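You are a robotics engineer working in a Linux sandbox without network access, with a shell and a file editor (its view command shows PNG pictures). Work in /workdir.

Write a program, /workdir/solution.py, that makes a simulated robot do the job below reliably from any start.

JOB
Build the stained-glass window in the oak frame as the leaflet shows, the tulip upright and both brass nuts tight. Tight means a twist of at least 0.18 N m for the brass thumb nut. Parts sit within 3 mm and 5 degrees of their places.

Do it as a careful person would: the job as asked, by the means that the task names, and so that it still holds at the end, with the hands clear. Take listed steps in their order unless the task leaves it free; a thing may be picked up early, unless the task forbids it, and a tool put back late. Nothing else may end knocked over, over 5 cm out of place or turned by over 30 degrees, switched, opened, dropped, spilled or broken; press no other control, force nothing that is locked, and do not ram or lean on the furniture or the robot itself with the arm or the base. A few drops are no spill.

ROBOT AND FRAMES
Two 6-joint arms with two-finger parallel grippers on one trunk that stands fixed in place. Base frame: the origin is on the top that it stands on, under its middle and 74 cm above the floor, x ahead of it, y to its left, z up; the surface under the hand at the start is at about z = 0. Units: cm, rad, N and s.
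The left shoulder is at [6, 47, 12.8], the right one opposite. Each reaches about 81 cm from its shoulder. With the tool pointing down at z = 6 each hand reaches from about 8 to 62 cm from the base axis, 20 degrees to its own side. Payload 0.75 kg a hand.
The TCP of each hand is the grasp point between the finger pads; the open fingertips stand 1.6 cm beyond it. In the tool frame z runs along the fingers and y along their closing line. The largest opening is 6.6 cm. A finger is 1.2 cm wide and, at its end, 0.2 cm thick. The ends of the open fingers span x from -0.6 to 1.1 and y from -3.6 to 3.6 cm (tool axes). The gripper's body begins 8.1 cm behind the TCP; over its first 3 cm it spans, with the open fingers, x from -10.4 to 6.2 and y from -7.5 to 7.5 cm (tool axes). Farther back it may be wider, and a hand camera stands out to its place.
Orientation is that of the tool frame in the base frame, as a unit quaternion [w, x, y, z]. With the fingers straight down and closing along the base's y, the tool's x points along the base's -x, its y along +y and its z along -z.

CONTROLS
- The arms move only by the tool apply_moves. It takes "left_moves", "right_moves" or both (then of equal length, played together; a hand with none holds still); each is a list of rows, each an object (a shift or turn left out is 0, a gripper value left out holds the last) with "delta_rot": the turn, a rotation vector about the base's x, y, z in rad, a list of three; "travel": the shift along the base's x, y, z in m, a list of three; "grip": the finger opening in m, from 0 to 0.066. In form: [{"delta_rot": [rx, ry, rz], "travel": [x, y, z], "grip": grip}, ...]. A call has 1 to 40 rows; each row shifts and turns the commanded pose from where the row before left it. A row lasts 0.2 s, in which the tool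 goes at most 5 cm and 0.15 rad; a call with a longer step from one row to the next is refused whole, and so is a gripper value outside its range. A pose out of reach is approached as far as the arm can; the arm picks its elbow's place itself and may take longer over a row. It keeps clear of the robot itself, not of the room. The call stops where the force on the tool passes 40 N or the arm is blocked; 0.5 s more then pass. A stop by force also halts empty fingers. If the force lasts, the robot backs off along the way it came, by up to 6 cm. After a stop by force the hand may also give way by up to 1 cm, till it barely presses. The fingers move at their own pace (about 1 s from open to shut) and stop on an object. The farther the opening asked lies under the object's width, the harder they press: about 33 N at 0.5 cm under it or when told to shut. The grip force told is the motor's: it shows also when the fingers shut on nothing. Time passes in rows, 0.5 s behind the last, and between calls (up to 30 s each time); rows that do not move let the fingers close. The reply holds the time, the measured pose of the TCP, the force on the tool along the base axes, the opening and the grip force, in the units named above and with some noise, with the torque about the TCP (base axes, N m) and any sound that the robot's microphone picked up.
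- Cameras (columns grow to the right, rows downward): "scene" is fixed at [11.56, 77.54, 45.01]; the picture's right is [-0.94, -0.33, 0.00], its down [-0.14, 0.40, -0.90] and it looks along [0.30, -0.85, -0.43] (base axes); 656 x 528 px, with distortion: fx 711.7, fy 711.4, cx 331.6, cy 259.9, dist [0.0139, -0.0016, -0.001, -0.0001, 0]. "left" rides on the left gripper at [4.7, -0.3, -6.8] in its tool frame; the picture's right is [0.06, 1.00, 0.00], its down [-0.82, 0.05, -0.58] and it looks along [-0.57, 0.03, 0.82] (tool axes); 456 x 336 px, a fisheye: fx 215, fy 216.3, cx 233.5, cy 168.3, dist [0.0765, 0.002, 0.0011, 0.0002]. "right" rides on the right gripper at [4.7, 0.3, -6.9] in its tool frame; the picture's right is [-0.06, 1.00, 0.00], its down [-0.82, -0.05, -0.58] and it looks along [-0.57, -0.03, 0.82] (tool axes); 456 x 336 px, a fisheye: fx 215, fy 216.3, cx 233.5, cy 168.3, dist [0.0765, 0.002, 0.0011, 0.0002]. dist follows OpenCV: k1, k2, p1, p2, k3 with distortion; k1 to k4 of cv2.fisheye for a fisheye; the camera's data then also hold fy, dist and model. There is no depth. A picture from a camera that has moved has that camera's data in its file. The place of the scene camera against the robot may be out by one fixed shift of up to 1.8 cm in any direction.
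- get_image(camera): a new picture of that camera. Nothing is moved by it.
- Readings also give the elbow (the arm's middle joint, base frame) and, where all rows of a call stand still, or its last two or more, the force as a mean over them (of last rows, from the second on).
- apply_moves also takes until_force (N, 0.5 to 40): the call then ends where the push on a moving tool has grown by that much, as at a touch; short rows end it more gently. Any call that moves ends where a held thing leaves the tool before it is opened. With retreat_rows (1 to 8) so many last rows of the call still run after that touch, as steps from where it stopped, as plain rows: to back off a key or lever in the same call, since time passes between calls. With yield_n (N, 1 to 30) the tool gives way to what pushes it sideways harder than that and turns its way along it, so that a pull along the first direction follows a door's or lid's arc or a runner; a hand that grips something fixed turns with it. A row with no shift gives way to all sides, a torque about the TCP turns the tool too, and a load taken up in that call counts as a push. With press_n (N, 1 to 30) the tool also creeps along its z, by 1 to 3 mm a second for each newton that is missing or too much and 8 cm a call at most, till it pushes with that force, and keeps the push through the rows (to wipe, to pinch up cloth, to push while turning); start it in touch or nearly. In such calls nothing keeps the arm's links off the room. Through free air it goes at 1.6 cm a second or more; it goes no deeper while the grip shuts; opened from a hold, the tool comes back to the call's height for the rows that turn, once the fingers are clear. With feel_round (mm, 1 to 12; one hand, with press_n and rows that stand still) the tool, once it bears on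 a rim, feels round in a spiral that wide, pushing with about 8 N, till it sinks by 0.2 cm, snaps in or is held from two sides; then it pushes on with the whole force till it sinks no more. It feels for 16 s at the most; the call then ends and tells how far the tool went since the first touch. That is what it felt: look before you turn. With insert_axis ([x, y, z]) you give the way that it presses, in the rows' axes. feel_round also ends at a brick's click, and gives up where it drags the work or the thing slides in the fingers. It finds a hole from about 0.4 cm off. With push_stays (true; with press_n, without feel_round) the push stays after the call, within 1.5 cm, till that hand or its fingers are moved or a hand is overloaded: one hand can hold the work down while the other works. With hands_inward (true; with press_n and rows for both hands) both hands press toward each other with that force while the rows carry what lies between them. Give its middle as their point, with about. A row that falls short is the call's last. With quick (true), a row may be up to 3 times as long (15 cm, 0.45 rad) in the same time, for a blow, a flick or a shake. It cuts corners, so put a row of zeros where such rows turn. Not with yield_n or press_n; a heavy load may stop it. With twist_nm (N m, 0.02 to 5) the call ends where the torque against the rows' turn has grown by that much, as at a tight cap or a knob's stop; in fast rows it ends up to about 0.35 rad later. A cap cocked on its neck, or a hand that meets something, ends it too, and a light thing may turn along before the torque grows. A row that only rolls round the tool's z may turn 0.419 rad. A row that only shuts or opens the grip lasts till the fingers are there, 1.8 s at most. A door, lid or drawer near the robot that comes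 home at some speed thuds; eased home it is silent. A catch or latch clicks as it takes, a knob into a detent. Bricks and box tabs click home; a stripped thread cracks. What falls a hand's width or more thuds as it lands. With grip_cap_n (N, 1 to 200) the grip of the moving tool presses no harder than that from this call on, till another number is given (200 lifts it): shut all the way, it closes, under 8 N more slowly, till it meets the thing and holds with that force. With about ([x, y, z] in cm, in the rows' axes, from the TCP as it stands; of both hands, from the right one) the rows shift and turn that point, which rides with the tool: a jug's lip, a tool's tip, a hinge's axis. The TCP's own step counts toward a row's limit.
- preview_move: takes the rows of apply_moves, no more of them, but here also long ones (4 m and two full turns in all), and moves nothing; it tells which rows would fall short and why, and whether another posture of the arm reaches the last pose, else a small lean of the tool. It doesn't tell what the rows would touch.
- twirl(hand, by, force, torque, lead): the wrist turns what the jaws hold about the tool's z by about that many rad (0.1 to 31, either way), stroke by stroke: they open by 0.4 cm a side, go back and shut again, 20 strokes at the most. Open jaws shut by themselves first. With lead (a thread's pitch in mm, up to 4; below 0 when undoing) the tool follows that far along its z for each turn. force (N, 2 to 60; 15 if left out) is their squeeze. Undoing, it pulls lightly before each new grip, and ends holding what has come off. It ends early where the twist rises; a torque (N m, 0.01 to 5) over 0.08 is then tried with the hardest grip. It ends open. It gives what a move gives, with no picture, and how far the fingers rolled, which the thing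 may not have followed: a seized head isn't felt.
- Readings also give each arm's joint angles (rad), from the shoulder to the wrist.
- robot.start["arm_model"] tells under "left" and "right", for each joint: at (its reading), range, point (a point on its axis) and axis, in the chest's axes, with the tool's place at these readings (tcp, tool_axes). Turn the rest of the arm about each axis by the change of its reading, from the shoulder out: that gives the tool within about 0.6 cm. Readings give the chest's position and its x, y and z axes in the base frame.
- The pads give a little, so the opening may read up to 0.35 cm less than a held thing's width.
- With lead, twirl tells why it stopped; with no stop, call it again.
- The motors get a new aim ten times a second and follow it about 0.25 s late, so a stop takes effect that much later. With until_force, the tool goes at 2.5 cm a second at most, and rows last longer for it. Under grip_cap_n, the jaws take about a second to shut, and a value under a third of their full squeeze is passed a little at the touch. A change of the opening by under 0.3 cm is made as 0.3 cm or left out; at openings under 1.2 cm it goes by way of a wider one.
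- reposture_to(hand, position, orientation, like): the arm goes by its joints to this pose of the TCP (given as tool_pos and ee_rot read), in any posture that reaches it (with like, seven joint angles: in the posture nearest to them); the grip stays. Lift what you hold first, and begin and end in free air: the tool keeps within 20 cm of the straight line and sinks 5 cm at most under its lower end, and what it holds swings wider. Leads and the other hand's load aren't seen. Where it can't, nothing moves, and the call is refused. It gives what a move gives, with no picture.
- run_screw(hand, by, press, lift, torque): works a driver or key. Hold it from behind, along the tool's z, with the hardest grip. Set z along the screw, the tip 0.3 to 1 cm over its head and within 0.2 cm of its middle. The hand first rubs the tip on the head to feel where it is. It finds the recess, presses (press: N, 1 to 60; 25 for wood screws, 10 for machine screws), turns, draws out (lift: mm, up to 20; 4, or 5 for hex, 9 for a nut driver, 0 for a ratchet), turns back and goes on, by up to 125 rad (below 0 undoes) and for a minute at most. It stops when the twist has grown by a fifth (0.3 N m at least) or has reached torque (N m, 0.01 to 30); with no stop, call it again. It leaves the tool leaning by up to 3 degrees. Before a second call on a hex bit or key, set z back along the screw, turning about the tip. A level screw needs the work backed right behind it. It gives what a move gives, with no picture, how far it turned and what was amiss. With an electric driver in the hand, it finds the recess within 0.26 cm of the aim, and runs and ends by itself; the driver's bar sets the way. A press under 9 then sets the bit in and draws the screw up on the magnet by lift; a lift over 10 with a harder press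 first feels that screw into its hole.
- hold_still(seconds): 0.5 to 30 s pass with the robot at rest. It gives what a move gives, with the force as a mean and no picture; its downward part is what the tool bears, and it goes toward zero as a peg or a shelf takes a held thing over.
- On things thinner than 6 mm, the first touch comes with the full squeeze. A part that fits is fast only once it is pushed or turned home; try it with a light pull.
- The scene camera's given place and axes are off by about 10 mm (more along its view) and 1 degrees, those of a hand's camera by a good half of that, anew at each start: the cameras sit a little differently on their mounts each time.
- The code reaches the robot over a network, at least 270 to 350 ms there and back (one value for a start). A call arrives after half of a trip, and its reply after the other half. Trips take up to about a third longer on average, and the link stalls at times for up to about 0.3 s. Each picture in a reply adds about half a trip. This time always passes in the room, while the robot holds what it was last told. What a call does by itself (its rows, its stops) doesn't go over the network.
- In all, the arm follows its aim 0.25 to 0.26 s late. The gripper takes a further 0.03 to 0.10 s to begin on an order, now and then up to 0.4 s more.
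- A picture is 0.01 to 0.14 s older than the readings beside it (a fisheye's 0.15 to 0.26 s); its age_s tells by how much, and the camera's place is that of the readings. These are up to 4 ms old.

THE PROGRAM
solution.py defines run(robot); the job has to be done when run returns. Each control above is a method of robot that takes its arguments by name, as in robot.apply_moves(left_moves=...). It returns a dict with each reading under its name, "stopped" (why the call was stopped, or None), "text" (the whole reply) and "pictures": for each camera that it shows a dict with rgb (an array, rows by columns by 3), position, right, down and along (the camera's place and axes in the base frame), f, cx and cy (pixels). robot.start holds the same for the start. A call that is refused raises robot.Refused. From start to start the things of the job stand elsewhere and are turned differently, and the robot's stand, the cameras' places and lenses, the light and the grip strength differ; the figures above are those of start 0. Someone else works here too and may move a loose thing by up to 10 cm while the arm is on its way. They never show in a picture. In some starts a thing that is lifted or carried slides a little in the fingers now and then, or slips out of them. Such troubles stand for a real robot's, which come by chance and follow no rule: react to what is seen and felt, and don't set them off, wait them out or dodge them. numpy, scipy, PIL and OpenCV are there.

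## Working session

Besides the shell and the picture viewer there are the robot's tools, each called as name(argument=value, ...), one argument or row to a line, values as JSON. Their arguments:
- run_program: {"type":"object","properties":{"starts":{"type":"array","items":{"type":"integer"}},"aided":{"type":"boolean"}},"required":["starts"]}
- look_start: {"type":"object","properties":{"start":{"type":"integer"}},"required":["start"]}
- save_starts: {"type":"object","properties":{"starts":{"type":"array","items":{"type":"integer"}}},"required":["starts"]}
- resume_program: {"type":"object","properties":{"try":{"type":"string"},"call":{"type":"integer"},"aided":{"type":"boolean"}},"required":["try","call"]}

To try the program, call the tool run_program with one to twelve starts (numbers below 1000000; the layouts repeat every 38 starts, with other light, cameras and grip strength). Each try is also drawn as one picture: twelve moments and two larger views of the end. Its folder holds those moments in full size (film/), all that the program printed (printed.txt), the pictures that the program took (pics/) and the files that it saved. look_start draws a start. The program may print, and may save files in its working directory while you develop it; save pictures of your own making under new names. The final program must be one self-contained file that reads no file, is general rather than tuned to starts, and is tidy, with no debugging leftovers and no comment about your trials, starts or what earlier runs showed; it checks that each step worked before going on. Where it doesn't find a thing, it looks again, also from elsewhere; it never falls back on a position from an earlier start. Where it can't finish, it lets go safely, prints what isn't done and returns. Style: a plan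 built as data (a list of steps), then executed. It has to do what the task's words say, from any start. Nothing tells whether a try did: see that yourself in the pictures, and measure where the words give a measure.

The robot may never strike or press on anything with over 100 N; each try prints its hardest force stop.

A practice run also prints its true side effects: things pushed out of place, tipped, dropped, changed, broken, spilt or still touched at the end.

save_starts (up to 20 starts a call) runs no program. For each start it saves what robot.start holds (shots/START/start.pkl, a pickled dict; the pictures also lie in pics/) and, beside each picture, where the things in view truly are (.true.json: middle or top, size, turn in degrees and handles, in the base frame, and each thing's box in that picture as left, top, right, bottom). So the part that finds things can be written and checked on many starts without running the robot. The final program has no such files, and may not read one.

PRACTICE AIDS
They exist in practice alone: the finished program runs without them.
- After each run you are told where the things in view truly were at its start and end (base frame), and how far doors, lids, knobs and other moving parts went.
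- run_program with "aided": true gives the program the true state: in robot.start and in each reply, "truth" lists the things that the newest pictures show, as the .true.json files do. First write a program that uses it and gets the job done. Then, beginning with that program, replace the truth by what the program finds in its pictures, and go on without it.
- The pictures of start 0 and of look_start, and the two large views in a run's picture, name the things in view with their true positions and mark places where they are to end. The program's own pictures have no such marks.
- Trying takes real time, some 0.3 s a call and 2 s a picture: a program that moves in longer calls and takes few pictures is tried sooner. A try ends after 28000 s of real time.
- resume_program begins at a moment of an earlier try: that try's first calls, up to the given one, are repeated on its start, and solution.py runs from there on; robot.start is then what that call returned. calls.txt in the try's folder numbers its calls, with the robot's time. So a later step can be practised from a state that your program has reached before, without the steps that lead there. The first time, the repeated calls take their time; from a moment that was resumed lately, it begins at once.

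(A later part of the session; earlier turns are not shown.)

```bash
cd /workdir; cat src/55_eyes.py src/57_survey.py
```

```text
# ---------------------------------------------------------------- looking

class Ground:
    """The table from above, put together from several views, at some height over whatever things rest on."""

    CORNER, SIZE = np.array([-8.0, -76.0]), np.array([82.0, 136.0])

    def __init__(self, views, scene, height, material, cell):
        self.cell = cell
        grid = self.CORNER + cell * np.indices((self.SIZE / cell).astype(int)[::-1])[::-1].transpose(1, 2, 0)
        points = np.dstack([grid, support_height(scene, grid.reshape(-1, 2)).reshape(grid.shape[:2]) + height])
        total, self.weight = np.zeros((*grid.shape[:2], 4), np.float32), np.full(grid.shape[:2], 1e-6, np.float32)
        for view in views:
            pixels, sight = view.pixels(points), norm(points - view.pose[:3, 3])
            coarse = 4.0 * np.indices(view.size[::-1] // 4)[::-1].reshape(2, -1).T
            depth = view.cast(view.rays(coarse), view.robot_parts + scene)[0].reshape(view.size[::-1] // 4)
            free = look_up(cv2.erode(depth.astype(np.float32), np.ones((3, 3))), pixels / 4) > sight - 4
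            weight = (view.shows(pixels) & free) * (view.pose[2, 3] / sight) ** 2 * (30 / sight) ** 3
            total += weight[..., None] * look_up(np.dstack([view.colours(), view.materials(0)[material]]), pixels)
            self.weight += weight
        total /= self.weight[..., None]
        self.seen, self.points = self.weight > 0.01, points
        self.suits = np.where(self.seen, total[..., 3] / 255, 0.3).astype(np.float32)
        slopes = gradients(cv2.GaussianBlur(total[..., :3] * np.float32((3, 2, 1)), (0, 0), 0.8))
        inside = cv2.erode(self.seen.astype(np.uint8), np.ones((5, 5)))
        self.edges = [inside * part / (slopes[0] + slopes[2] + 0.05 ** 2) for part in slopes]

    def matches(self, length, width, count, wanted):
        """The poses at which a rectangle of the material suits it best, with their marks."""
        rim = min(0.6 + 0.15 * width, 2.0)
        reach = int((np.hypot(length, width) / 2 + 2 * rim) / self.cell)
        y, x = self.cell * (np.indices((2 * reach + 1,) * 2) - reach)
        angles = np.arange(0, np.pi, np.clip(0.7 * width / length, 3 * DEG, 6 * DEG if length > 3 else 45 * DEG))
        best, heading = np.full(self.suits.shape, -1, np.float32), np.zeros(self.suits.shape)
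        for angle in angles:
            cos, sin = np.cos(angle), np.sin(angle)
            u, v = np.abs(cos * x + sin * y) - length / 2, np.abs(cos * y - sin * x) - width / 2
            out = np.maximum(u, v)
            inside, ring, band = out < 0, (out > 0.3 * rim) & (out < 1.3 * rim), np.exp(-(out / (0.35 * rim)) ** 2)
            nx, ny = np.where(u > v, cos, -sin), np.where(u > v, sin, cos)
            kernels = [inside / inside.sum() - 0.6 * ring / ring.sum()]
            kernels += [0.8 * band / band.sum() * part for part in (nx * nx - 0.3, 2 * nx * ny, ny * ny - 0.3)]
            marks = sum(cv2.filter2D(layer, -1, kernel.astype(np.float32))
                        for layer, kernel in zip([self.suits] + self.edges, kernels))
            heading[marks > best] = angle
            best = np.maximum(best, marks)
        best[~wanted(self.points)] = -1
        for _ in range(count):
            at = np.unravel_index(best.argmax(), best.shape)
            yield best[at], shift(*self.points[at][:2]) @ turn(Z, heading[at])
            best[norm(self.points[..., :2] - self.points[at][:2]) < 1.0 + 0.25 * length] = -1


def support_height(scene, spots):
    """The height of the table, or of the board or base on it, under these spots."""
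    height = np.zeros(len(spots))
    for shape, place in scene:
        for kind in STANDS:
            if shape is kind.shape:
                length, width, top = kind.rests[0].footprint
                local = carry(invert(place), np.c_[spots, height])[:, :2]
                height[(np.abs(local) < (length / 2, width / 2)).all(1)] = top
    return height


def in_sight(eye, points, scene):
    """The share of the points that nothing hides from there."""
    rays, hidden = unit(points - eye), np.zeros(len(points), bool)
    for shape, place in scene:
        hidden[shape.cast(carry(invert(place), eye), rays @ place[:3, :3], norm(points - eye) - 1.5)[0]] = True
    return 1 - hidden.mean()


class Eyes:
    """Takes pictures and brings what they show into the filter."""

    def __init__(self, robot, world, driver):
        self.robot, self.world, self.driver = robot, world, driver

    def snap(self, arm, picture=None):
        picture = picture or self.robot.get_image(camera=arm.side)['pictures'][arm.side]
        self.world.arm_moved(arm, solve_joints(arm.side, camera_pose(picture) @ invert(arm.mount)))
        arm.table = table_colour(picture['rgb'], arm.table)
        view = View(picture, arm.table)
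        view.arm, view.joints, view.opening, view.other = arm, arm.joints, arm.opening, arm.other.shapes()
        return self.aim(view)

    def aim(self, view):
        """Gives a view the pose that is now thought right for it."""
        tool = view.arm.tool_at(view.joints)
        view.pose = tool @ view.arm.camera.place
        view.robot_parts = [(finger_shape(round(view.opening, 1)), tool)] + view.other + TRUNK
        return view

    @contextlib.contextmanager
    def back_at(self, view):
        """Lets the filter go back to the posture in which a view was taken."""
        now = view.arm.joints
        self.world.arm_moved(view.arm, view.joints)
        yield self.aim(view)
        self.world.arm_moved(view.arm, now)

    def measure_fingers(self, view):
        """Learns from the fingers' outline how the camera sits on its mount."""
        arm = view.arm
        with self.back_at(view):
            view.robot_parts = []
            seen = fit([view], finger_shape(round(view.opening, 2)), arm.world(), self.world.doubt(arm, arm.camera), [],
                       lambda points: points[:, 2] > -2.3)
            if seen.quality > 0.6:
                self.world.learn(arm, arm.camera, seen._replace(information=seen.information / 3, pull=seen.pull / 3))
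        return seen

    def measure(self, view, thing, enough=0.45):
        """Fits a thing to a view, and learns from that if it suits."""
        with self.back_at(view):
            seen = fit([view], thing.kind.shape, thing.world(), self.world.doubt(thing, view.arm.camera),
                       self.world.shapes([thing]))
            if seen.quality > enough and seen.amount > 6:
                self.world.learn(thing, view.arm.camera, seen)
        return seen

    def follow(self, view, thing, narrow, wide, enough=0.45):
        """Fits a thing that may have shifted by one of two covariances; the wider has to suit clearly better."""
        before = self.world.save()
        self.world.loosen(thing, narrow)
        seen = self.measure(view, thing, enough)
        if seen.quality < 0.72 and seen.amount > 6:
            kept, needed = self.world.save(), max(seen.quality + 0.08, enough + 0.1)
            self.world.restore(before)
            self.world.loosen(thing, wide)
            other = self.measure(view, thing, needed)
            if other.quality > needed and other.amount > 6:
                return other
            self.world.restore(kept)
        return seen

    def slide_of(self, view, strip):
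        """How far a long strip has slid along itself, by where its long edges are seen to end."""
        outline = Outline(self.aim(view), ENDLESS, strip.world(), self.world.shapes([strip]))
        if len(outline.points) < 10:
            return 0.0
        support = outline.weight * (agreement(*outline.measure(strip.world(), 2.0)[:2]) - 0.4)
        slides = np.arange(-20, 21) * 0.25
        covered = np.abs(outline.points[:, 2] - LONG_LENGTH / 2 - slides[:, None]) < LONG_LENGTH / 2
        marks = covered @ support - (0.9 + 0.4 * np.abs(slides)) * (slides != 0)
        return slides[marks.argmax()]

    def shown(self, view, thing):
        """How much of a thing's edges a view should show."""
        return Outline(self.aim(view), thing.kind.shape, thing.world(), self.world.shapes([thing])).weight.sum()

    def best_views(self, views, thing, count):
        amounts = [self.shown(view, thing) for view in views]
        return [views[i] for i in np.argsort(amounts)[::-1][:count] if amounts[i] > 6]

    def try_out(self, thing, parent, place, covariance, views):
        """Supposes a thing to be about there. Gives how well the views bear that out, and the filter after them."""
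        before = self.world.save()
        self.world.reset(thing, parent, place, covariance)
        fits = []
        for view in self.best_views(views, thing, 3):
            fits.append(self.measure(view, thing, 0.3))
            if fits[0].quality < 0.3:
                break
        quality = sum(seen.quality * seen.amount for seen in fits) / (sum(seen.amount for seen in fits) + 10)
        others = self.world.shapes([thing] + [other for other in self.world.things if other.parent is thing])
        overlap = thing.kind.shape.overlap(thing.world(), others + TRUNK)
        after = self.world.save()
        self.world.restore(before)
        return quality - overlap, after

    def suppose(self, thing, place, views, rests, good=0.72):
        """Tries the ways in which a thing may rest about there; gives the best mark and the filter after it."""
        best = -1.0, None
        for rest in rests:
            to_thing = adjoint(invert(rest.place))
            quality, state = self.try_out(thing, None, place @ rest.place, to_thing @ rest.doubt @ to_thing.T, views)
            best = max(best, (quality - rest.rarity, state), key=lambda entry: entry[0])
            if best[0] > good:
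                break
        return best

    def on_table(self, spots):
        """Which of these spots lie on the part of the table that belongs to the job."""
        inside = [shape.rough_distance(spots) > 1.0 for shape, _ in self.world.room[1:4]]
        inside += [norm(spots[..., :2] - at[:2]) > 10 for at in SHOULDERS.values()]
        return np.all(inside, 0) & (spots[..., 0] > -4) & (spots[..., 1] < 42)

    def candidates(self, kind, count, views, wanted, fallen):
        """Places where things of a kind may rest, each with its mark and its ways of resting.

        A place counts for less where a close look has found nothing.
        """
        scene, rests = self.world.shapes(), [rest for rest in kind.rests if fallen or rest.rarity < FALLEN]
        taken = [thing.middle()[:2] for thing in self.world.things if thing.kind is kind and thing.known()]
        length, width, height = rests[0].footprint
        ground = Ground(list(map(self.aim, views)), scene, height, kind.material, 0.25 if width < 3 else 0.5)
        highest = 0 if kind in STANDS else BASE_TOP if fallen and kind.material != OAK else BOARD_TOP
        for mark, place in ground.matches(length, width, count + 3, lambda spots: self.on_table(spots) & wanted(spots)):
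            place[2, 3] = support_height(scene, place[None, :2, 3])[0]
            if place[2, 3] <= highest and all(norm(place[:2, 3] - spot) > 2 for spot in taken):
                yield mark - 0.12 * sum(norm(place[:2, 3] - spot[:2]) < 3 for spot in self.world.blanks), place, rests

    def find(self, things, views, wanted=lambda spots: True, fallen=False):
        """Looks for things of one kind in the views, and tells whether all were found."""
        for thing in things:
            thing.parent, thing.found = None, False
        spots = sorted(self.candidates(things[0].kind, len(things), views, wanted, fallen), key=lambda spot: -spot[0])
        for thing in things:
            best = 1.1, None, None
            for number, (mark, place, rests) in enumerate(spots):
                if mark + 0.33 < best[0]:
                    break
                quality, state = self.suppose(thing, place, views, rests)
                if quality > 0.3 and mark + quality / 2 > best[0]:
                    best = mark + quality / 2, state, number
            if best[1] is None:
                return False
            self.world.restore(best[1])
            del spots[best[2]]
        return True

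    def face_colours(self, pane, views):
        """The colours over a pane's face, and the heights at which they lie."""
        grid = np.array(list(itertools.product(np.linspace(-2.6, 2.6, 12), [0], np.linspace(1.4, 6.2, 14))))
        total, weight = np.zeros(grid.shape), np.zeros(len(grid))
        for view in map(self.aim, views):
            off_face = carry(invert(pane.world()), view.pose[:3, 3])[1]
            points = carry(pane.world(), grid + 0.2 * np.sign(off_face) * Y)
            pixels, sight = view.pixels(points), norm(points - view.pose[:3, 3])
            free = view.cast(view.rays(pixels), self.world.shapes() + view.robot_parts)[0] > sight - 0.3
            share = (free & view.shows(pixels)) * (abs(off_face) / sight ** 2) ** 3
            total += share[:, None] * look_up(view.colours(), pixels[None])[0]
            weight += share
        return total[weight > 0, :2] / weight[weight > 0, None], grid[weight > 0, 2]

    def stances(self, arm, target, distance, rise, count=3000):
        """Random readings at which the camera shows a point above its fingers, and where it then stands."""
        heading, rise = RANDOM.uniform(0, 2 * np.pi, count), RANDOM.uniform(*rise, count) * DEG
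        back = np.c_[np.cos(heading) * np.cos(rise), np.sin(heading) * np.cos(rise), np.sin(rise)]
        right = unit(np.cross(-back, Z))
        angles = np.c_[RANDOM.uniform(-np.pi, np.pi, count), RANDOM.uniform(-24, -14, count) * DEG]
        axes = np.stack([right, np.cross(-back, right), -back], -1) @ Rotation.from_euler('ZX', angles).as_matrix()
        places = target + back * RANDOM.uniform(*distance, (count, 1))
        joints = arm.joints_for(poses(axes, places) @ invert(arm.camera.place))
        usable = joint_room(arm.side, joints) > 0.1
        return joints[usable], places[usable]

    def go_to_see(self, arm, points, distance, rise, dislike, scene, earlier=(), keep_off=()):
        """Takes the camera to where it sees these points, if it can, and otherwise than in the earlier views.

        `dislike` rates the directions from the points to the camera.
        """
        target = np.mean(points, 0)
        joints, places = self.stances(arm, target, distance, rise)
        backs = unit(places - target)
        cost = 0.5 * norm(places - target) + 0.08 * way_between(joints, arm.joints) + dislike(backs)
        cost += sum(30 * np.maximum(backs @ unit(view.pose[:3, 3] - target) - 0.6, 0) for view in earlier)
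        order = np.argsort(cost)[:600]
        obstacles = self.world.obstacles(arm) + list(keep_off)
        scene = scene + TRUNK + arm.other.shapes()
        failures = 0
        for batch in np.array_split(order, 10):
            for index in batch[clearance(arm, joints[batch], obstacles) > 2.4] if len(batch) else ():
                if in_sight(places[index], points, scene) > 0.6:
                    try:
                        self.driver.travel(arm, joints[index])
                        return True
                    except Trouble:
                        failures += 1
                        if failures > 2:
                            return False
        return False

    def view_of(self, points, distance, rise, dislike, scene, earlier=()):
        """A view of these points by the nearest hand that gets to see them; or None."""
        for arm in sorted(self.world.arms, key=lambda arm: norm(np.mean(points, 0) - SHOULDERS[arm.side])):
            if not arm.load:
                self.driver.park(arm.other)
                self.driver.grip(arm, WIDEST)
                if self.go_to_see(arm, points, distance, rise, dislike, scene, earlier):
                    return self.snap(arm)
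        return None


# ---------------------------------------------------------------- finding everything

SURVEY_SPOTS = {'left': ((30, 22), (45, 12), (32, -3), (18, 5), (30, 32)),
                'right': ((30, -8), (48, -15), (45, -42), (25, -45), (12, -22), (28, -25))}
PANE_COLOURS = {'blue pane': (0.07, 0.05), 'amber pane': (0.36, -0.46),
                'leaf pane': (0.13, -0.22), 'tulip pane': (0.41, -0.11)}


class Survey:
    """Looks over the whole table and enters the things in the world."""

    def __init__(self, world, driver, eyes):
        self.world, self.driver, self.eyes = world, driver, eyes
        self.frame, self.rack, self.board, self.leaflet = (world.add(kind) for kind in (FRAME, RACK, BOARD, LEAFLET))
        self.stands = [self.frame, self.board, self.rack]
        self.panes = [world.add(PANE, self.rack, shift(x, y, BOARD_TOP), spread(0.08, 0.03, 0.01, 0.4, 0.05, 0.3))
                      for x, y in RACK_PLACES]
        for x, y in HOLDER_PLACES:
            world.add(LONG, self.board, shift(x, y, BOARD_TOP), spread(0.04, 0.04, 0.01, 0.5, 0.5, 1.5))
        self.loose = [[world.add(kind) for _ in range(count)] for kind, count in ((RAIL, 1), (NUT, 2), (SHORT, 3))]

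    def sweep(self, scatter):
        """Views from above of the whole table."""
        views = []
        for arm in self.world.arms:
            self.driver.park(arm.other)
            self.driver.grip(arm, WIDEST)
            for number, spot in enumerate(SURVEY_SPOTS[arm.side]):
                point = np.r_[spot + RANDOM.normal(0, scatter, 2), 0.0]
                if self.eyes.go_to_see(arm, [point], (32, 44), (62, 89), lambda backs: 25 * norm(backs[:, :2]), []):
                    views.append(self.eyes.snap(arm))
                    if number < 3:
                        self.eyes.measure_fingers(views[-1])
        return views

    def run(self, start):
        views = [self.eyes.snap(arm, start['pictures'][arm.side]) for arm in self.world.arms]
        for attempt in range(3):
            views = views[-6:] + self.sweep(4.0 * attempt)
            if self.enter(views):
                return
        raise Trouble('the frame, the rack or the strip board was not found')

    def enter(self, views):
        for stand in self.stands:
            if not stand.found and self.eyes.find([stand], views):
                for view in self.eyes.best_views(views, stand, 9)[3:]:
                    self.eyes.measure(view, stand)
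        if not (all(stand.found for stand in self.stands) and self.name_panes(views)):
            return False
        clear = [view for view in views if view.table is not GLARING]
        self.find_walls(clear)
        self.find_leaflet(clear)
        for things in self.loose:
            self.eyes.find(things, views)
        return True

    def search(self, thing):
        """Looks for a thing that is not where it was thought to be: about there, and then all over the table."""
        last, views = thing.middle() * (1, 1, 0), []
        for radius, count in ((13, 2), (20, 2)) if thing.found or thing.missing else ():
            for _ in range(count):
                point = last + RANDOM.normal(0, radius / 3 * (radius > 13), 3) * (1, 1, 0) + Z
                view = self.eyes.view_of([point], (26, 38), (50, 89), lambda backs: 10 * norm(backs[:, :2]),
                                         self.world.shapes([thing] + self.stands[1:]), views)
                views += [view] if view else []
            if views and self.recognise(thing, views, last, radius):
                return
        for scatter in (0.0, 5.0):
            if self.recognise(thing, self.sweep(scatter), last, np.inf):
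                return
        raise Trouble(f'the {thing.name} is nowhere to be seen')

    def find_again(self, thing, views, centre, radius):
        """Finds a thing within a circle, with the heading nearest to its last; else leaves it as it was."""
        before, last = self.world.save(), thing.world()
        if not self.eyes.find([thing], views, lambda spots: norm(spots[..., :2] - centre[:2]) < radius, True):
            self.world.restore(before)
            return False
        if thing.kind in (FRAME, RACK) and thing.place[:3, 0] @ last[:3, 0] < 0:
            self.world.relabel(thing, BOTH_WAYS[1])
        if thing.kind is PANE:
            set_upright(self.world, thing, *self.eyes.face_colours(thing, views))
        return True

    def recognise(self, thing, views, centre, radius):
        """Checks the stands in these views, and then looks for the thing: where it was, and then about."""
        for stand in self.stands:
            if max(self.eyes.shown(view, stand) for view in views) > 40:
                quality, state = self.eyes.try_out(stand, None, stand.place, spread(0.5, 0.5, 0.01, 0.03, 0.03, 2), views)
                if quality > 0.5 or not self.find_again(stand, views, stand.middle(), 16) and quality > 0.35:
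                    self.world.restore(state)
        if thing in self.stands:
            return not thing.missing
        if thing.parent and not thing.parent.missing:
            quality, state = self.eyes.try_out(thing, thing.parent, thing.place, spread(0.2, 0.1, 0.1, 1.5, 1.5, 1.5), views)
            if quality > 0.35:
                self.world.restore(state)
                return True
        elif thing.found and thing.kind is not PANE:
            spot, along = thing.middle()[:2], thing.world()[:2, thing.kind.shape.half.argmax()]
            place = shift(*spot, *support_height(self.world.shapes(), spot[None])) @ turn(Z, np.arctan2(along[1], along[0]))
            quality, state = self.eyes.suppose(thing, place, views, thing.kind.rests)
            if quality > 0.55:
                self.world.restore(state)
                return True
        return self.find_again(thing, views, centre, radius)

    def name_panes(self, views):
        names = [step.part for step in PLAN if step.part in PANE_COLOURS]
        faces = [self.eyes.face_colours(pane, views) for pane in self.panes]
        if min(len(colours) for colours, _ in faces) < 60:
            return False
        misses = [[norm(colours.mean(0) - PANE_COLOURS[name]) ** 2 for name in names] for colours, _ in faces]
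        for pane, index, face in zip(self.panes, linear_sum_assignment(misses)[1], faces):
            pane.name = names[index]
            set_upright(self.world, pane, *face)
        return True

    def find_leaflet(self, views):
        """The leaflet stands on the side of the paper's patch that faces the robot."""
        ground = Ground(list(map(self.eyes.aim, views)), self.world.shapes(), 0.0, PAPER, 0.5)
        _, labels, sizes, _ = cv2.connectedComponentsWithStats(np.uint8(ground.suits > 0.6))
        if len(sizes) < 2 or sizes[1:, -1].max() < 300 or not any(view.arm.side == 'left' for view in views):
            self.world.room += UNSEEN_LEAFLET
            return
        paper = ground.points[labels == 1 + sizes[1:, -1].argmax()]
        feet = []
        for heading in np.arange(-135, -45, 1.0) * DEG:
            local = carry(turn(Z, -heading), paper)
            feet.append((local[local[:, 1] < local[:, 1].min() + 1.5], heading))
        foot, heading = max(feet, key=lambda entry: len(entry[0]))
        place = turn(Z, heading) @ shift((foot[:, 0].min() + foot[:, 0].max()) / 2, foot[:, 1].min() + 9.6)
        self.world.reset(self.leaflet, None, place, spread(0.5, 0.5, 0.01, 0.03, 0.03, 1.0))

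    def find_walls(self, views):
        """The walls stand just beyond where the table is seen to end."""
        ground = Ground(list(map(self.eyes.aim, views)), self.world.shapes(), 0.0, TABLE, 0.5)
        table, (x, y, _) = ground.suits > 0.6, ground.points.transpose(2, 0, 1)
        rows, columns = table.sum(1) > 30, (table & (y < 0)).sum(0) > 30
        seen = rows.any() and columns.any() and any(view.arm.side == 'right' for view in views)
        walls = (y[rows].min() - 3.5, x[:, columns].max() - 0.5) if seen else ()
        self.world.room = room_shapes(*walls, neighbour=self.rack.middle()[1] + 20)


def set_upright(world, pane, colours, heights):
    """Turns a pane's own axes over if its tulip or its leaves show that it stands on its head."""
    marks = {'tulip pane': colours[:, 0], 'leaf pane': colours[:, 1]}.get(pane.name)
    if marks is not None and len(marks) > 20 and np.corrcoef(marks, heights)[0, 1] < -0.1:
        world.relabel(pane, half_turns(PANE_HEIGHT / 2)[1])
```

```bash
cd /workdir; cat src/60_plan.py
```

```text
# ---------------------------------------------------------------- choosing grips

# A part comes straight down to its seat. `entry` is how high above it the part first meets its
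# guides, and `drop` from how high it may slide home where the hand cannot follow it.
Seat = namedtuple('Seat', 'place entry drop')
# A pick tells the tool's pose against the thing and its opening; the grip is the hold after it has shut.
Pick = namedtuple('Pick', 'cost arm grip tool opening')
# A loose thing may be taken askew, for the closing fingers turn it into line.
Style = namedtuple('Style', 'cost room yaw tilt')
STYLES = sorted(Style(narrow + 0.12 * abs(yaw) + 0.16 * abs(tilt), room, yaw * DEG, tilt * DEG)
                for narrow, room in ((0, 2.0), (0.5, 1.3)) for yaw in (0, -18, 18, -32, 32) for tilt in (0, -12, 12, -24, 24))
HOVER, STAND_OFF, SOFT_DROP = 2.0, 5.0, 7.5
HAND_OVER_COST, PUT_DOWN_COST = 6.0, 9.0
NUT_OPENING, STROKE_STEP = 3.6, 10 * DEG


def opening_for(grip, room=2.0):
    return round(min(grip.width + room, WIDEST), 1)


def lift_for(thing):
    """How far a thing has to rise to be free of what it rests in."""
    if thing.parent and thing.parent.kind is FRAME:
        return STUD_TOP + 0.5 - carry(thing.place, thing.kind.shape.corners)[:, 2].min()
    return 4.5 if thing.kind is LONG else 3.0


def raised(places, heights):
    """Each of the poses at each of the heights above it."""
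    return np.array([shift(z=height) for height in heights]) @ places[:, None]


def by_width(grips):
    """The numbers of the grips, in groups of one width."""
    return {width: [number for number, grip in enumerate(grips) if grip.width == width]
            for width in {grip.width for grip in grips}}


def nearness(gaps, margin):
    """What it costs to come so near to an obstacle."""
    return np.where(gaps > margin, 1.2 * np.maximum(1.5 - gaps, 0) ** 2 + 30 * np.maximum(0.35 - gaps, 0) ** 2, np.inf)


def path_costs(arm, tools, obstacles, opening, margin):
    """For rows of poses: what each pose costs for being near an obstacle or a joint's limit."""
    joints = arm.joints_for(tools)
    room = joint_room(arm.side, joints)
    gaps, usable = np.full(room.shape, -1.0), (room > 0.01).all(1) & (np.ptp(joints, axis=1) < 1.5).all(1)
    if usable.any():
        gaps[usable] = clearance(arm, joints[usable].reshape(-1, 6), obstacles, opening, cap=1.5).reshape(-1, tools.shape[1])
    return nearness(gaps, margin) + 75 * np.maximum(0.2 - room, 0) ** 2 + 1500 * np.maximum(0.06 - room, 0) ** 2


def table_costs(tools, opening):
    """What poses cost for bringing the hand's body or the wrist near the table."""
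    corners = hand_shape(opening).corners
    body = np.r_[corners[corners[:, 2] < -2], box(4.5, 4.5, (-HAND - 4, -HAND), BLACK).corners]
    return nearness(carry(tools, body)[..., 2].min(1), 0.2)


def second_holds(kind, held, grips):
    """For each of the grips the tool poses with which another hand can take it beside the one that holds."""
    tools = np.array([twin @ grip.tool for grip in grips for twin in kind.twins])
    free = norm(carry(tools, -12 * Z[None])[:, 0] - carry(held.tool, -12 * Z)) > 15
    giver = [(hand_shape(opening_for(held, 1.0)), held.tool)]
    for (width, group), back in itertools.product(by_width(grips).items(), (0, 2, 4)):
        rows = free & np.isin(np.arange(len(tools)) // len(kind.twins), group)
        if rows.any():
            free[rows] = shape_clearance(hand_shape(opening_for(grips[group[0]])), tools[rows] @ shift(z=-back), giver, 1.0) > 0.5
    return [own[usable] for own, usable in zip(tools.reshape(len(grips), -1, 4, 4), free.reshape(len(grips), -1))]


class Planner:
    """Chooses hands and grips. It leaves the idle arm out of account, as that makes room when asked."""

    def __init__(self, world):
        self.world, self.passes = world, {}

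    def surroundings(self, thing):
        return self.world.room + self.world.shapes([thing])

    def picks(self, thing, place, arm, style=STYLES[0]):
        """For each of the kind's grips the best way to take the thing from that place."""
        kind, scene, result = thing.kind, self.world.shapes([thing]), {}
        obstacles = self.surroundings(thing)[1:] + [(kind.shape, place)]
        heights = carry(place, kind.shape.corners)[:, 2]
        for width, group in by_width(kind.grips).items():
            opening = opening_for(kind.grips[group[0]], style.room)
            holds = place @ np.array([twin @ kind.grips[number].tool for number in group for twin in kind.twins])
            pads = poses(np.eye(3), carry(holds, PAD[None])[:, 0])
            tools = pads @ turn(Z, style.yaw) @ invert(pads) @ holds @ shift(*PAD) @ turn(X, style.tilt) @ shift(*-PAD)
            tips = carry(tools, fingertips(opening, opening + 1.0))
            floor = support_height(scene, tips.reshape(-1, 3)[:, :2]).reshape(len(tools), -1) + min(0.18, np.ptp(heights) / 5)
            lifts = poses(np.eye(3), np.maximum(floor - tips[..., 2], 0).max(1)[:, None] * Z)
            holds, tools = lifts @ holds, lifts @ tools
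            depth = heights.max() - carry(tools, fingertips(width))[..., 2].reshape(-1, 2, 2).min(2).max(1)
            way = np.stack([tools @ shift(z=-STAND_OFF), tools @ shift(z=-STAND_OFF / 2), tools], 1)
            costs = path_costs(arm, way, obstacles, opening, 0.03).max(1) + 1.5 * (1 + tools[:, 2, 2]) + style.cost
            costs += table_costs(tools, opening)
            for failed in thing.failed_picks:
                costs += 3.0 * np.maximum(np.abs(tools[:, :3, 1] @ failed[:3, 1]) * (tools[:, :3, 2] @ failed[:3, 2]), 0) ** 12
            liftable = joint_room(arm.side, arm.joints_for(shift(z=lift_for(thing)) @ tools)) > 0.01
            costs += np.where(liftable & (depth > 0.25), 15 * np.maximum(0.7 - depth, 0), np.inf)
            for number, row in zip(group, np.arange(len(costs)).reshape(len(group), -1)):
                best, grip = row[costs[row].argmin()], kind.grips[number]
                result[number] = Pick(costs[best] + grip.cost, arm, grip._replace(tool=invert(place) @ holds[best]),
                                      invert(place) @ tools[best], opening)
        return [result[number] for number in range(len(kind.grips))]

    def placings(self, thing, seat, arm, grips):
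        """For each grip: the cost of seating the thing, its pose there, and how high above that it is let go."""
        kind, obstacles = thing.kind, self.surroundings(thing)
        places = seat.place @ np.array(kind.twins)
        heights = np.r_[np.arange(0, min(seat.drop, seat.entry) + 0.1, 0.5), seat.entry, seat.entry + HOVER]
        result = [(np.inf, None, None)] * len(grips)
        for width, group in by_width(grips).items():
            group = [number for number in group if grips[number].places]
            if not group:
                continue
            tools = np.array([place @ grips[number].tool for number in group for place in places])
            costs = path_costs(arm, raised(tools, heights), obstacles, width + 0.4, 0.15)
            worst = np.maximum.accumulate(costs[:, ::-1], 1)[:, :1:-1] + heights[:-2] + 6.0 * (heights[:-2] > SOFT_DROP)
            total = (worst.min(1) + 2.0 * (1 + tools[:, 2, 2]) * (kind is not LONG)).reshape(len(group), -1)
            for row, number in enumerate(group):
                twin = total[row].argmin()
                result[number] = total[row, twin], places[twin], heights[worst[row * len(places) + twin].argmin()]
        return result

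    def outlook(self, thing, seat):
        """For each arm and each of the kind's grips: what it costs to seat the thing, with up to three hand-overs."""
        kind = thing.kind
        outlook = direct = {arm: np.array([cost for cost, _, _ in self.placings(thing, seat, arm, kind.grips)])
                            for arm in self.world.arms}
        if kind is not NUT and kind.name not in self.passes:
            self.passes[kind.name] = np.array([
                [grip.cost + HAND_OVER_COST if len(holds) else np.inf
                 for grip, holds in zip(kind.grips, second_holds(kind, held, kind.grips))] for held in kind.grips])
        for _ in range(0 if kind is NUT else 3):
            outlook = {arm: np.minimum(direct[arm], (self.passes[kind.name] + outlook[arm.other]).min(1)) for arm in direct}
        return outlook

    def best_pick(self, thing, place, outlook, styles, limit=np.inf):
        """The pick that leads to the seat at the least cost, with that cost; or None."""
        least, best = min(costs.min() for costs in outlook.values()), None
        for style, arm in itertools.product(styles, self.world.arms):
            if style.cost + least + 1.0 < limit:
                for pick, later in zip(self.picks(thing, place, arm, style), outlook[arm]):
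                    if pick.cost + later < limit:
                        limit, best = pick.cost + later, pick._replace(cost=pick.cost + later)
        return best

    def choose(self, things, outlook):
        """Which of these things to take, and how. One that lies loose may be put down and taken anew."""
        least, best, limit = min(costs.min() for costs in outlook.values()), (None, None), np.inf
        for styles, thing in itertools.product((STYLES[:2], STYLES[2:]), things):
            later = outlook
            if thing.parent is None and thing.kind in (SHORT, NUT, RAIL):
                later = {arm: np.minimum(costs, least + PUT_DOWN_COST + 3.0) for arm, costs in outlook.items()}
            elif styles[0] is not STYLES[0]:
                continue
            pick = self.best_pick(thing, thing.world(), later, styles, limit)
            if pick:
                best, limit = (thing, pick), pick.cost
        return best

    def meeting(self, thing, giver, held, hold, count=2500):
        """The giver's readings at which the other hand can take the thing in that hold; or None."""
        taker, obstacles = giver.other, self.surroundings(thing)
        spots = RANDOM.uniform((14, -22, 16), (40, 22, 42), (count, 3))
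        places = poses(Rotation.random(count, RANDOM).as_matrix(), spots) @ shift(*-thing.kind.shape.middle)
        givers, takers = (arm.joints_for(np.stack([places @ tool, places @ tool @ shift(z=-STAND_OFF)], 1))
                          for arm, tool in ((giver, held.tool), (taker, hold)))
        room = np.minimum(joint_room(giver.side, givers).min(1), joint_room(taker.side, takers).min(1))
        for index in np.argsort(-np.minimum(room, 0.35) + 0.002 * way_between(givers[:, 0], giver.joints))[:40]:
            load = thing.kind.shape, invert(held.tool)
            if (room[index] > 0.08 and clearance(giver, givers[index], obstacles, load=load).min() > 2.9
                    and clearance(taker, takers[index], obstacles + giver.shapes(givers[index, 0])[:2]).min() > 2.9):
                return givers[index, 0]
        return None

    def takeover(self, thing, giver, held, outlook, limit):
        """The best pick for the other hand, with what it costs from there on, and the giver's readings for it."""
        grips = thing.kind.grips
        if thing.kind is NUT or not outlook[giver.other].min() + HAND_OVER_COST < limit:
            return None, None
        options = [(later + grip.cost + HAND_OVER_COST, grip, hold) for grip, later, holds
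                   in zip(grips, outlook[giver.other], second_holds(thing.kind, held, grips)) for hold in holds]
        for cost, grip, hold in sorted(options, key=lambda option: option[0])[:12]:
            joints = self.meeting(thing, giver, held, hold) if cost < limit else None
            if joints is not None:
                return Pick(cost, giver.other, grip._replace(tool=hold), hold, opening_for(grip)), joints
        return None, None

    def resting_places(self, thing, arm, held, count=600):
        """Free places on the table where the hand can lay the thing down as it holds it, the easiest first."""
        kind, obstacles = thing.kind, self.surroundings(thing)
        ways = [rest.place @ twin for rest in kind.rests if rest.rarity != TIPPED for twin in kind.twins[:4]]
        as_held = pose(thing.world()[:3, :3])
        ways.append(shift(z=-carry(as_held, kind.shape.corners)[:, 2].min()) @ as_held)
        which = RANDOM.integers(len(ways), size=count)
        places = poses(Rotation.from_rotvec(RANDOM.uniform(-np.pi, np.pi, (count, 1)) * Z).as_matrix(),
                       RANDOM.uniform((14, -38, 0), (48, 32, 0), (count, 3))) @ np.array(ways)[which]
        tools = shift(z=0.2) @ places @ held.tool
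        costs = path_costs(arm, raised(tools, (0, STAND_OFF)), obstacles, opening_for(held, 1.0), 0.03).max(1)
        costs += 2.0 * (1 + tools[:, 2, 2]) + 20.0 * (which == len(ways) - 1) + 10.0 * (np.abs(places[:, 2, 2]) < 0.5)
        gaps = shape_clearance(kind.shape, places, obstacles[1:], 5.0)
        costs += np.where(gaps > 1.5, 5.0 - gaps, np.inf)
        return [places[index] for index in np.argsort(costs) if np.isfinite(costs[index])]

    def stopover(self, thing, arm, held, outlook, limit):
        """The place to lay the thing down at, if taking it anew from there costs less than the limit; or None."""
        best, limit = None, limit - PUT_DOWN_COST
        if thing.kind in (SHORT, NUT, RAIL) and min(costs.min() for costs in outlook.values()) + 1.0 < limit:
            for number, place in enumerate(self.resting_places(thing, arm, held)[:60]):
                if best is not None and number >= 12:
                    break
                pick = self.best_pick(thing, place, outlook, STYLES[:1], limit)
                if pick:
                    best, limit = place, pick.cost
        return best

    def stroke(self, nut, seat):
        """The pick from which a nut on its stud is turned best, and the angle of the clockwise stroke from there."""
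        obstacles, angles, best = self.surroundings(nut), -STROKE_STEP * np.arange(36), (np.inf, None, None)
        turns = np.array([turn(Z, angle) for angle in angles])
        for arm, grip in itertools.product(self.world.arms, NUT.grips):
            tools = seat.place @ turns @ grip.tool
            costs = path_costs(arm, raised(tools, (0.1, 0.7)), obstacles, NUT_OPENING, 0.03).max(1)
            first = path_costs(arm, np.stack([tools, tools @ shift(z=-STAND_OFF)], 1), obstacles, NUT_OPENING, 0.03)[:, 1]
            jumps = np.abs(arm.joints_for(tools) - np.roll(arm.joints_for(tools), 1, 0)).max(1) > 3 * STROKE_STEP
            worst = np.maximum(costs, first) + 4.0 * (1 + grip.tool[2, 2])
            for steps in range(1, 19):
                worst = np.maximum(worst, np.roll(np.where(jumps, np.inf, costs + 4.0 * (1 + grip.tool[2, 2])), -steps))
                if steps >= 3 and worst.min() + 50 / steps < best[0]:
                    hold = turns[worst.argmin()] @ grip.tool
                    best = worst.min() + 50 / steps, Pick(0.0, arm, grip._replace(tool=hold), hold, NUT_OPENING), steps
        if best[1] is None:
            raise Trouble('no hand can turn the nut')
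        return best[1], best[2] * STROKE_STEP
```

```bash
cd /workdir; cat src/70_work.py
```

```text
# ---------------------------------------------------------------- taking and passing things

class Hands:
    """Takes things, passes them from hand to hand and lets them go."""

    def __init__(self, world, driver, eyes):
        self.world, self.driver, self.eyes = world, driver, eyes

    def in_hand(self, thing, *sigmas):
        """A covariance for a held thing from deviations in the tool's axes."""
        to_thing = adjoint(invert(thing.place) @ shift(*PAD))
        return to_thing @ spread(*sigmas) @ to_thing.T

    def sighted(self, view, thing):
        """Looks whether a thing, and the stand that it rests in, are where they were."""
        ease, stand = min(len(thing.failed_picks), 3), thing.parent
        enough = 0.35 - 0.05 * ease if thing.kind is PANE else 0.42 - 0.02 * ease
        if isinstance(stand, Arm):
            return self.eyes.measure(view, thing).quality > enough - 0.15
        if stand is None:
            to_thing = adjoint(invert(pose(thing.place[:3, :3], thing.place[:3, 3] - thing.middle())))
            narrow, wide = (to_thing @ spread(size, size, size / 4, size, size, 6 * size) @ to_thing.T for size in (0.1, 0.7))
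            return self.eyes.follow(view, thing, narrow, wide, enough).quality > enough
        if self.eyes.follow(view, stand, STAYED, NUDGED).quality > 0.6:
            enough -= 0.15
        return self.eyes.measure(view, thing).quality > enough

    def reach(self, thing, pick):
        """Brings the open fingers round a thing, looking at it on the way."""
        arm = pick.arm
        self.driver.grip(arm, pick.opening)
        self.driver.travel(arm, arm.joints_for(thing.world() @ pick.tool @ shift(z=-STAND_OFF)))
        for back in (STAND_OFF, 2.6):
            self.driver.glide(arm, thing.world() @ pick.tool @ shift(z=-back))
            view = self.eyes.snap(arm)
            self.eyes.measure_fingers(view)
            if not self.sighted(view, thing):
                self.world.blanks += [thing.middle()] * (thing.parent is None)
                raise Trouble(f'the {thing.name} is not seen where it was')
        deeper = 0.12 * min(len(thing.failed_picks), 2) * (thing.parent is None)
        for _ in range(3):
            target = shift(z=-deeper) @ thing.world() @ pick.tool
            if not self.driver.glide(arm, target, 0.8) or norm(target[:3, 3] - arm.world()[:3, 3]) < 0.18:
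                break
        if norm(target[:3, 3] - arm.world()[:3, 3]) > 0.6:
            raise Trouble(f'the fingers do not get round the {thing.name}')

    def shut_on(self, thing, pick):
        """Shuts the fingers. Their gap tells whether they hold the thing, and which way up a strip lay."""
        arm, grip, stand = pick.arm, pick.grip, thing.parent
        self.driver.grip(arm, 0.0)
        if thing.kind in (SHORT, LONG) and grip.width < 2 and (arm.opening > 0.98) != (grip.width > 1):
            along = X if thing.kind is SHORT else Z
            quarter = shift(*thing.kind.shape.middle) @ turn(along, np.pi / 2) @ shift(*-thing.kind.shape.middle)
            width = 1.2 if arm.opening > 0.98 else 0.9
            held = Grip(quarter @ grip.tool, width, grip.cost, thing.kind is LONG or width < 1)
        else:
            held = grip
        if not max(held.width - 0.45, EMPTY) < arm.opening < held.width + 0.25:
            raise Trouble(f'the fingers missed the {thing.name}')
        off = twist_of(invert(pick.tool) @ invert(thing.world()) @ arm.world()) * (1, 0, 1, 0, 1, 0)
        arm.load, arm.grip = thing, held
        self.world.reset(thing, arm, invert(held.tool @ twisted(off)), np.zeros((6, 6)))
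        self.world.loosen(thing, self.in_hand(thing, 0.12, 0.03, 0.12, 1.0, 2.0, 1.0))
        if stand and stand.kind:
            self.world.loosen(stand, spread(0.3, 0.3, 0, 0, 0, 1.5))

    def grasp(self, thing, pick):
        """Takes hold of a thing; if that fails, the hand opens and draws back."""
        try:
            self.reach(thing, pick)
            self.shut_on(thing, pick)
        except Trouble:
            thing.failed_picks += (thing.world() @ pick.tool,)
            thing.missing = not isinstance(thing.parent, Arm)
            self.driver.grip(pick.arm, pick.opening)
            self.back_off(pick.arm)
            raise

    def take(self, thing, pick):
        arm, lift = pick.arm, lift_for(thing)
        self.driver.park(arm.other)
        self.grasp(thing, pick)
        clear = thing.middle()[2] + lift
        for _ in range(3):
            self.driver.glide(arm, shift(z=clear - thing.middle()[2]) @ arm.world())
            self.check_hold(arm)
            if thing.middle()[2] > clear - 0.8:
                break

    def check_hold(self, arm):
        """Looks where the held thing now sits in the fingers, and gives that view."""
        view = self.eyes.snap(arm)
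        self.see_held(view, arm.load)
        return view

    def see_held(self, view, thing):
        self.eyes.follow(view, thing, self.in_hand(thing, 0.04, 0, 0.04, 0.2, 0.6, 0.2),
                         self.in_hand(thing, 0.35, 0, 0.35, 0.5, 7.0, 0.5))
        slide = self.eyes.slide_of(view, thing) if thing.kind is LONG else 0.0
        if slide:
            thing.place = thing.place @ shift(z=slide)
            self.world.loosen(thing, spread(0, 0, 0.25, 0, 0, 0))
            self.eyes.measure(view, thing)

    def held_grip(self, arm):
        return arm.grip._replace(tool=invert(arm.load.place))

    def let_go(self, arm, parent, room=0.8):
        thing, arm.load = arm.load, None
        self.world.attach(thing, parent)
        self.driver.grip(arm, opening_for(arm.grip, room))

    def back_off(self, arm, distance=STAND_OFF):
        """Draws the hand away, the clearest way between straight back and straight up."""
        tool, obstacles = arm.world(), self.world.obstacles(arm)
        ways = [unit(share * Z - (1 - share) * tool[:3, 2] + 0.01 * X) for share in (0, 0.25, 0.5, 0.75, 1)]
        paths = [straight(arm, tool, shift(*way * distance) @ tool) for way in ways]
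        marks = []
        for joints in paths:
            gaps = clearance(arm, joints[1:], obstacles, cap=1.0)
            marks.append(gaps.min() + gaps.mean() + 20 * min(joint_room(arm.side, joints).min(), 0))
        self.driver.follow(arm, paced(arm.side, within_limits(arm.side, paths[np.argmax(marks)]), 1.5, 0.09))

    def hand_over(self, thing, pick, meeting):
        giver, taker = pick.arm.other, pick.arm
        self.driver.park(taker)
        self.driver.travel(giver, meeting)
        self.check_hold(giver)
        self.grasp(thing, pick)
        giver.load = None
        self.driver.grip(giver, opening_for(giver.grip, 1.0))
        self.driver.glide(giver, giver.world() @ shift(z=-STAND_OFF))
        self.check_hold(taker)

    def put_down(self, arm, place):
        thing = arm.load
        self.driver.park(arm.other)
        self.driver.travel(arm, arm.joints_for(shift(z=STAND_OFF) @ place @ invert(thing.place)))
        self.check_hold(arm)
        for height in (1.0, 0.05):
            self.driver.glide(arm, shift(z=height) @ place @ invert(thing.place), 0.7)
        self.let_go(arm, None, 1.0)
        self.world.reset(thing, None, place, spread(0.3, 0.3, 0.2, 3, 3, 3))
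        self.back_off(arm)


# ---------------------------------------------------------------- fitting the parts

PECKS, PECKS_A_LOOK = 20, 4
AIMS = 0.03 * (np.indices((27, 27)).reshape(2, -1).T - 13)
PITCH, NUT_START, NUT_FLATS = 0.1, 0.6, 2.33
RUN_DOWN_TWIST, TIGHT_TWIST, SHORT_STROKE = 0.22, 0.33, 40 * DEG


class Fitting:
    """Brings a held part into its place in the frame."""

    def __init__(self, world, driver, eyes, planner, hands, frame):
        self.world, self.driver, self.eyes, self.planner, self.hands = world, driver, eyes, planner, hands
        self.frame, self.turns = frame, 0.0

    def seat(self, step):
        height, place = step.place[2, 3], self.frame.world() @ step.place
        if step.action == 'stand':
            return Seat(place, BASE_TOP - height, 0)
        if step.part == SHORT.name:
            return Seat(place, POST_TOP + 0.6 - height, 7)
        if step.action == 'slide':
            return Seat(place, POST_TOP - height, 11 if height == BASE_TOP else 4)
        return Seat(place, STUD_TOP - height, 0)

    def built(self):
        return [thing for thing in self.world.things if thing.built]

    def see_frame(self, views):
        """Fits the frame and what stands in it to these views."""
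        fits = []
        for view in views:
            fits.append(self.eyes.follow(view, self.frame, STAYED, NUDGED))
            for thing in self.built():
                if thing.kind in (LONG, RAIL):
                    self.eyes.measure(view, thing)
        fits = [seen for seen in fits if seen.amount > 25]
        if fits and max(seen.quality for seen in fits) < 0.35:
            self.frame.missing = True
            raise Trouble('the frame is not seen where it was')

    def watch(self, part):
        """Looks at the held part and the frame with both cameras, and gives the other hand's view."""
        own, other = self.hands.check_hold(part.parent), self.eyes.snap(part.parent.other)
        self.see_frame([own, other])
        self.hands.see_held(other, part)
        return other

    def goal(self, step, part, height, aside=(0, 0)):
        """The tool's pose that holds the part so high over its place."""
        return self.frame.world() @ shift(*aside, height) @ step.place @ invert(part.place)

    def miss(self, step, part, joints=None):
        """Where the part's two lower ends are against their places, in the frame's axes; now or at those readings."""
        ends = np.array([(x, 0, 0) for x in part.kind.shape.bounds[:, 0] * (part.kind is not NUT)])
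        place = part.world() if joints is None else part.parent.tool_at(joints) @ part.place
        return carry(invert(self.frame.world() @ step.place) @ place, ends) - ends

    def height(self, step, part):
        return self.miss(step, part)[:, 2].mean()

    def bring_over(self, step, part):
        """Takes the part over its place, and gives the height at which it is to be let go."""
        arm, seat = part.parent, self.seat(step)
        cost, place, release = self.planner.placings(part, seat, arm, [self.hands.held_grip(arm)])[0]
        if not np.isfinite(cost):
            raise Trouble(f'the {part.name} cannot be seated as it is held')
        self.world.relabel(part, invert(invert(seat.place) @ place))
        self.driver.park(arm.other)
        self.driver.travel(arm, arm.joints_for(self.goal(step, part, seat.entry + HOVER)))
        return release

    def observe(self, step, part, release, earlier):
        """Takes the other camera to where it sees the part enter, otherwise than in the earlier views."""
        arm, seat = part.parent, self.seat(step)
        ends = part.kind.shape.bounds[:, 0] * (0.9 if part.kind is not NUT else 0)
        points = carry(seat.place, np.array([(x, 0, seat.entry + 0.3) for x in ends]))
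        own = unit(arm.camera.world()[:3, 3] - points.mean(0))
        keep_off = [shape for height in (seat.entry, (seat.entry + release) / 2, release)
                    for shape in arm.shapes(arm.joints_for(self.goal(step, part, height)))]
        across = seat.place[:3, 1] * (step.action != 'stand' and not earlier)
        self.driver.grip(arm.other, WIDEST)
        self.eyes.go_to_see(
            arm.other, points, (14, 38), (10, 65), lambda backs: 8 * (backs @ own) ** 2 - 8 * (backs @ across) ** 2,
            self.world.shapes([part]), earlier, keep_off)

    def hover(self, step, part, height, aim):
        for _ in range(4):
            self.driver.settle(part.parent, self.goal(step, part, height, aim), -Z)
            if np.abs(self.miss(step, part)[:, :2] - aim).max() < 0.07:
                break

    def press(self, step, part, level, aim):
        """Lowers the part slowly toward a level, and gives the height that it reaches."""
        arm = part.parent
        way = straight(arm, arm.world(), self.goal(step, part, level, aim))
        self.driver.follow(arm, paced(arm.side, way, 0.5, 0.03), touching=True)
        return self.height(step, part)

    def feel_stud(self, step, nut, top):
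        """Touches the stud's top with the nut's rim, and gives the height at which that happens."""
        aside = 0.75 * (invert(self.frame.world()) @ nut.parent.world())[:2, 1]
        self.hover(step, nut, top + 0.5, aside)
        touch = self.press(step, nut, top - 0.55, aside)
        self.driver.glide(nut.parent, self.goal(step, nut, top + 0.8, aside), 0.8)
        return np.clip(touch, top - 0.3, top + 0.3)

    def next_aim(self, step, part, touches):
        """Where the mouth most likely is, given the readings at which the part has touched its rim."""
        odds = np.exp(-0.5 * (norm(AIMS) / 0.15) ** 2)
        for joints in touches:
            odds *= 1 - 0.8 * np.exp(-0.5 * (norm(AIMS - self.miss(step, part, joints)[:, :2].mean(0)) / 0.07) ** 2)
        return AIMS[(np.exp(-0.5 * (norm(AIMS - AIMS[:, None]) / 0.06) ** 2) @ odds).argmax()]

    def enter(self, step, part, release):
        """Pecks with the part at its guides' mouth until it goes in, and looks anew after every few pecks."""
        arm, mouth, views, touches = part.parent, self.seat(step).entry, [], []
        depths = np.array([0.55] if part.kind is NUT else [0.65, 1.2]) + 0.3 * (part.kind is SHORT)
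        for attempt in range(PECKS):
            if attempt % PECKS_A_LOOK == 0:
                self.observe(step, part, release, views)
                if attempt == 0:
                    self.watch(part)
                self.driver.settle(arm, self.goal(step, part, mouth + 0.6), -Z)
                views.append(self.watch(part))
                if part.kind is NUT:
                    mouth = self.feel_stud(step, part, self.seat(step).entry)
            aim = self.next_aim(step, part, touches)
            self.hover(step, part, mouth + 0.35, aim)
            if all(self.press(step, part, level, aim) < level + 0.24 for level in mouth - depths):
                return aim
            touches.append(arm.joints)
            self.driver.glide(arm, self.goal(step, part, mouth + 0.8, aim), 0.8)
        raise Trouble(f'the {part.name} does not go in')

    def lower(self, step, part, height, aim):
        """Lowers the part in its guides, a little at a time."""
        top = self.height(step, part)
        for level in np.linspace(top, height, int((top - height) / 2.0) + 2)[1:] if top > height else ():
            self.driver.glide(part.parent, self.goal(step, part, level, aim), 0.8)
            if self.height(step, part) > level + 0.45:
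                raise Trouble(f'the {part.name} jams')

    def insert(self, step, part):
        """Brings the part into its guides, lowers it as far as the hand can, lets it go and looks where it is."""
        arm, release = part.parent, self.bring_over(step, part)
        try:
            aim = self.enter(step, part, release)
            if part.kind is not NUT:
                self.lower(step, part, max(release, 0.35), aim)
        except Trouble:
            if arm.load:
                self.driver.glide(arm, shift(z=self.seat(step).entry + HOVER - self.height(step, part)) @ arm.world())
                raise
        top, self.turns = self.height(step, part), 0.0
        if arm.load:
            self.hands.let_go(arm, self.frame)
        self.world.loosen(self.frame, spread(0.05, 0.05, 0, 0, 0, 0.2))
        self.hands.back_off(arm)
        self.locate(step, part, [NUT_START] if part.kind is NUT else np.arange(0, top + 0.1, 0.6))

    def locate(self, step, part, heights):
        """Looks at which of these heights over its place the part has come to rest; it is expected at the first."""
        doubt = spread(0.03, 0.03, 0.03, 0.05, 0.05, 1.5) if part.kind is LONG else spread(
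            0.08, 0.08, 0.2, 6 if part.kind is SHORT else 1, 1, 1)
        self.world.reset(part, self.frame, shift(z=heights[0]) @ step.place, doubt)
        points = carry(part.world(), part.kind.shape.middle + 0.7 * (part.kind.shape.corners[::3] - part.kind.shape.middle))
        across, views, fresh = self.frame.world()[:3, 1], [], [self.eyes.snap(arm) for arm in self.world.arms]
        for attempt in range(4):
            self.see_frame(fresh)
            views += fresh
            trials = [self.eyes.try_out(part, self.frame, shift(z=height) @ step.place, doubt, views) for height in heights]
            marks = np.array([quality for quality, _ in trials]) - 0.1 * (np.arange(len(trials)) > 0)
            if marks.argmax() == 0 and marks[0] > 0.5 - 0.08 * attempt or marks.max() > 0.4 and attempt > 1:
                self.world.restore(trials[marks.argmax()][1])
                if marks.argmax() > 0:
                    raise Trouble(f'the {part.name} has stuck above its place')
                return
            view = attempt < 3 and self.eyes.view_of(points, (15, 34), (5, 55), lambda backs: -12 * (backs @ across) ** 2,
                                                     self.world.shapes([part]), views[2:])
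            fresh = [view] if view else []
        self.world.lose(part)
        raise Trouble(f'the {part.name} is not seen in its place')

    def stroke(self, step, pick, height, angle, twist):
        """Shuts the fingers on the nut and turns it clockwise. Gives how far, and whether the nut resisted.

        A free nut snaps its flats to the fingers; a tight one stops the turn, or its corners force them apart.
        """
        arm = pick.arm

        def swing(first, last, level, **options):
            seat = self.frame.world() @ shift(z=level) @ step.place
            tools = np.array([seat @ turn(Z, -heading) @ pick.tool for heading in np.linspace(first, last, 20)])
            return self.driver.follow(arm, paced(arm.side, arm.joints_for(tools), 1.5, 0.13), **options)

        def heading():
            offset = invert(self.frame.world() @ step.place) @ arm.world() @ invert(pick.tool)
            return (np.pi / 2 - np.arctan2(offset[1, 0], offset[0, 0])) % (2 * np.pi) - np.pi / 2

        swing(heading(), 0.0, height)
        self.driver.grip(arm, 0.0)
        widths = [arm.opening]
        if abs(arm.opening - NUT_FLATS) < 0.35:
            swing(0.0, angle, max(height - PITCH * angle / (2 * np.pi), 0), touching=True, twist_nm=twist)
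            widths.append(arm.opening)
        turned, stop = heading(), self.driver.stop or ''
        self.driver.grip(arm, pick.opening)
        if len(widths) < 2:
            raise Trouble('the fingers missed the nut')
        return turned, 'torque' in stop or widths[0] > NUT_FLATS + 0.13 or abs(widths[1] - NUT_FLATS) > 0.07

    def screw(self, step, nut):
        """Runs a nut down its stud, counting the turns, and tightens it until it resists stroke after stroke."""
        pick, longest = self.planner.stroke(nut, self.seat(step))
        arm, resisted = pick.arm, []
        self.driver.park(arm.other)
        try:
            self.hands.reach(nut, pick)
            while self.turns < NUT_START / PITCH + 3 and len(resisted) < 120:
                height, ending = NUT_START - PITCH * self.turns, any(resisted[-3:])
                angle = SHORT_STROKE if ending else max(abs(height) / PITCH * 2 * np.pi, SHORT_STROKE)
                turned, held_back = self.stroke(step, pick, max(height, 0), min(angle, longest),
                                                TIGHT_TWIST if ending else RUN_DOWN_TWIST)
                resisted.append(held_back)
                self.turns += turned / (2 * np.pi) * (0.3 if held_back else 1)
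                nut.place = shift(z=max(NUT_START - PITCH * self.turns, 0)) @ step.place
                if held_back and (sum(resisted[-4:]) >= 3 and height < 0.08 or sum(resisted[-7:]) >= 6):
                    return
                if len(resisted) % 3 == 2:
                    self.see_frame([self.eyes.snap(arm)])
            self.turns = 0.7 * NUT_START / PITCH
            raise Trouble('the nut does not get tight')
        finally:
            self.hands.back_off(arm)
            self.locate(step, nut, [0.0, NUT_START])
```

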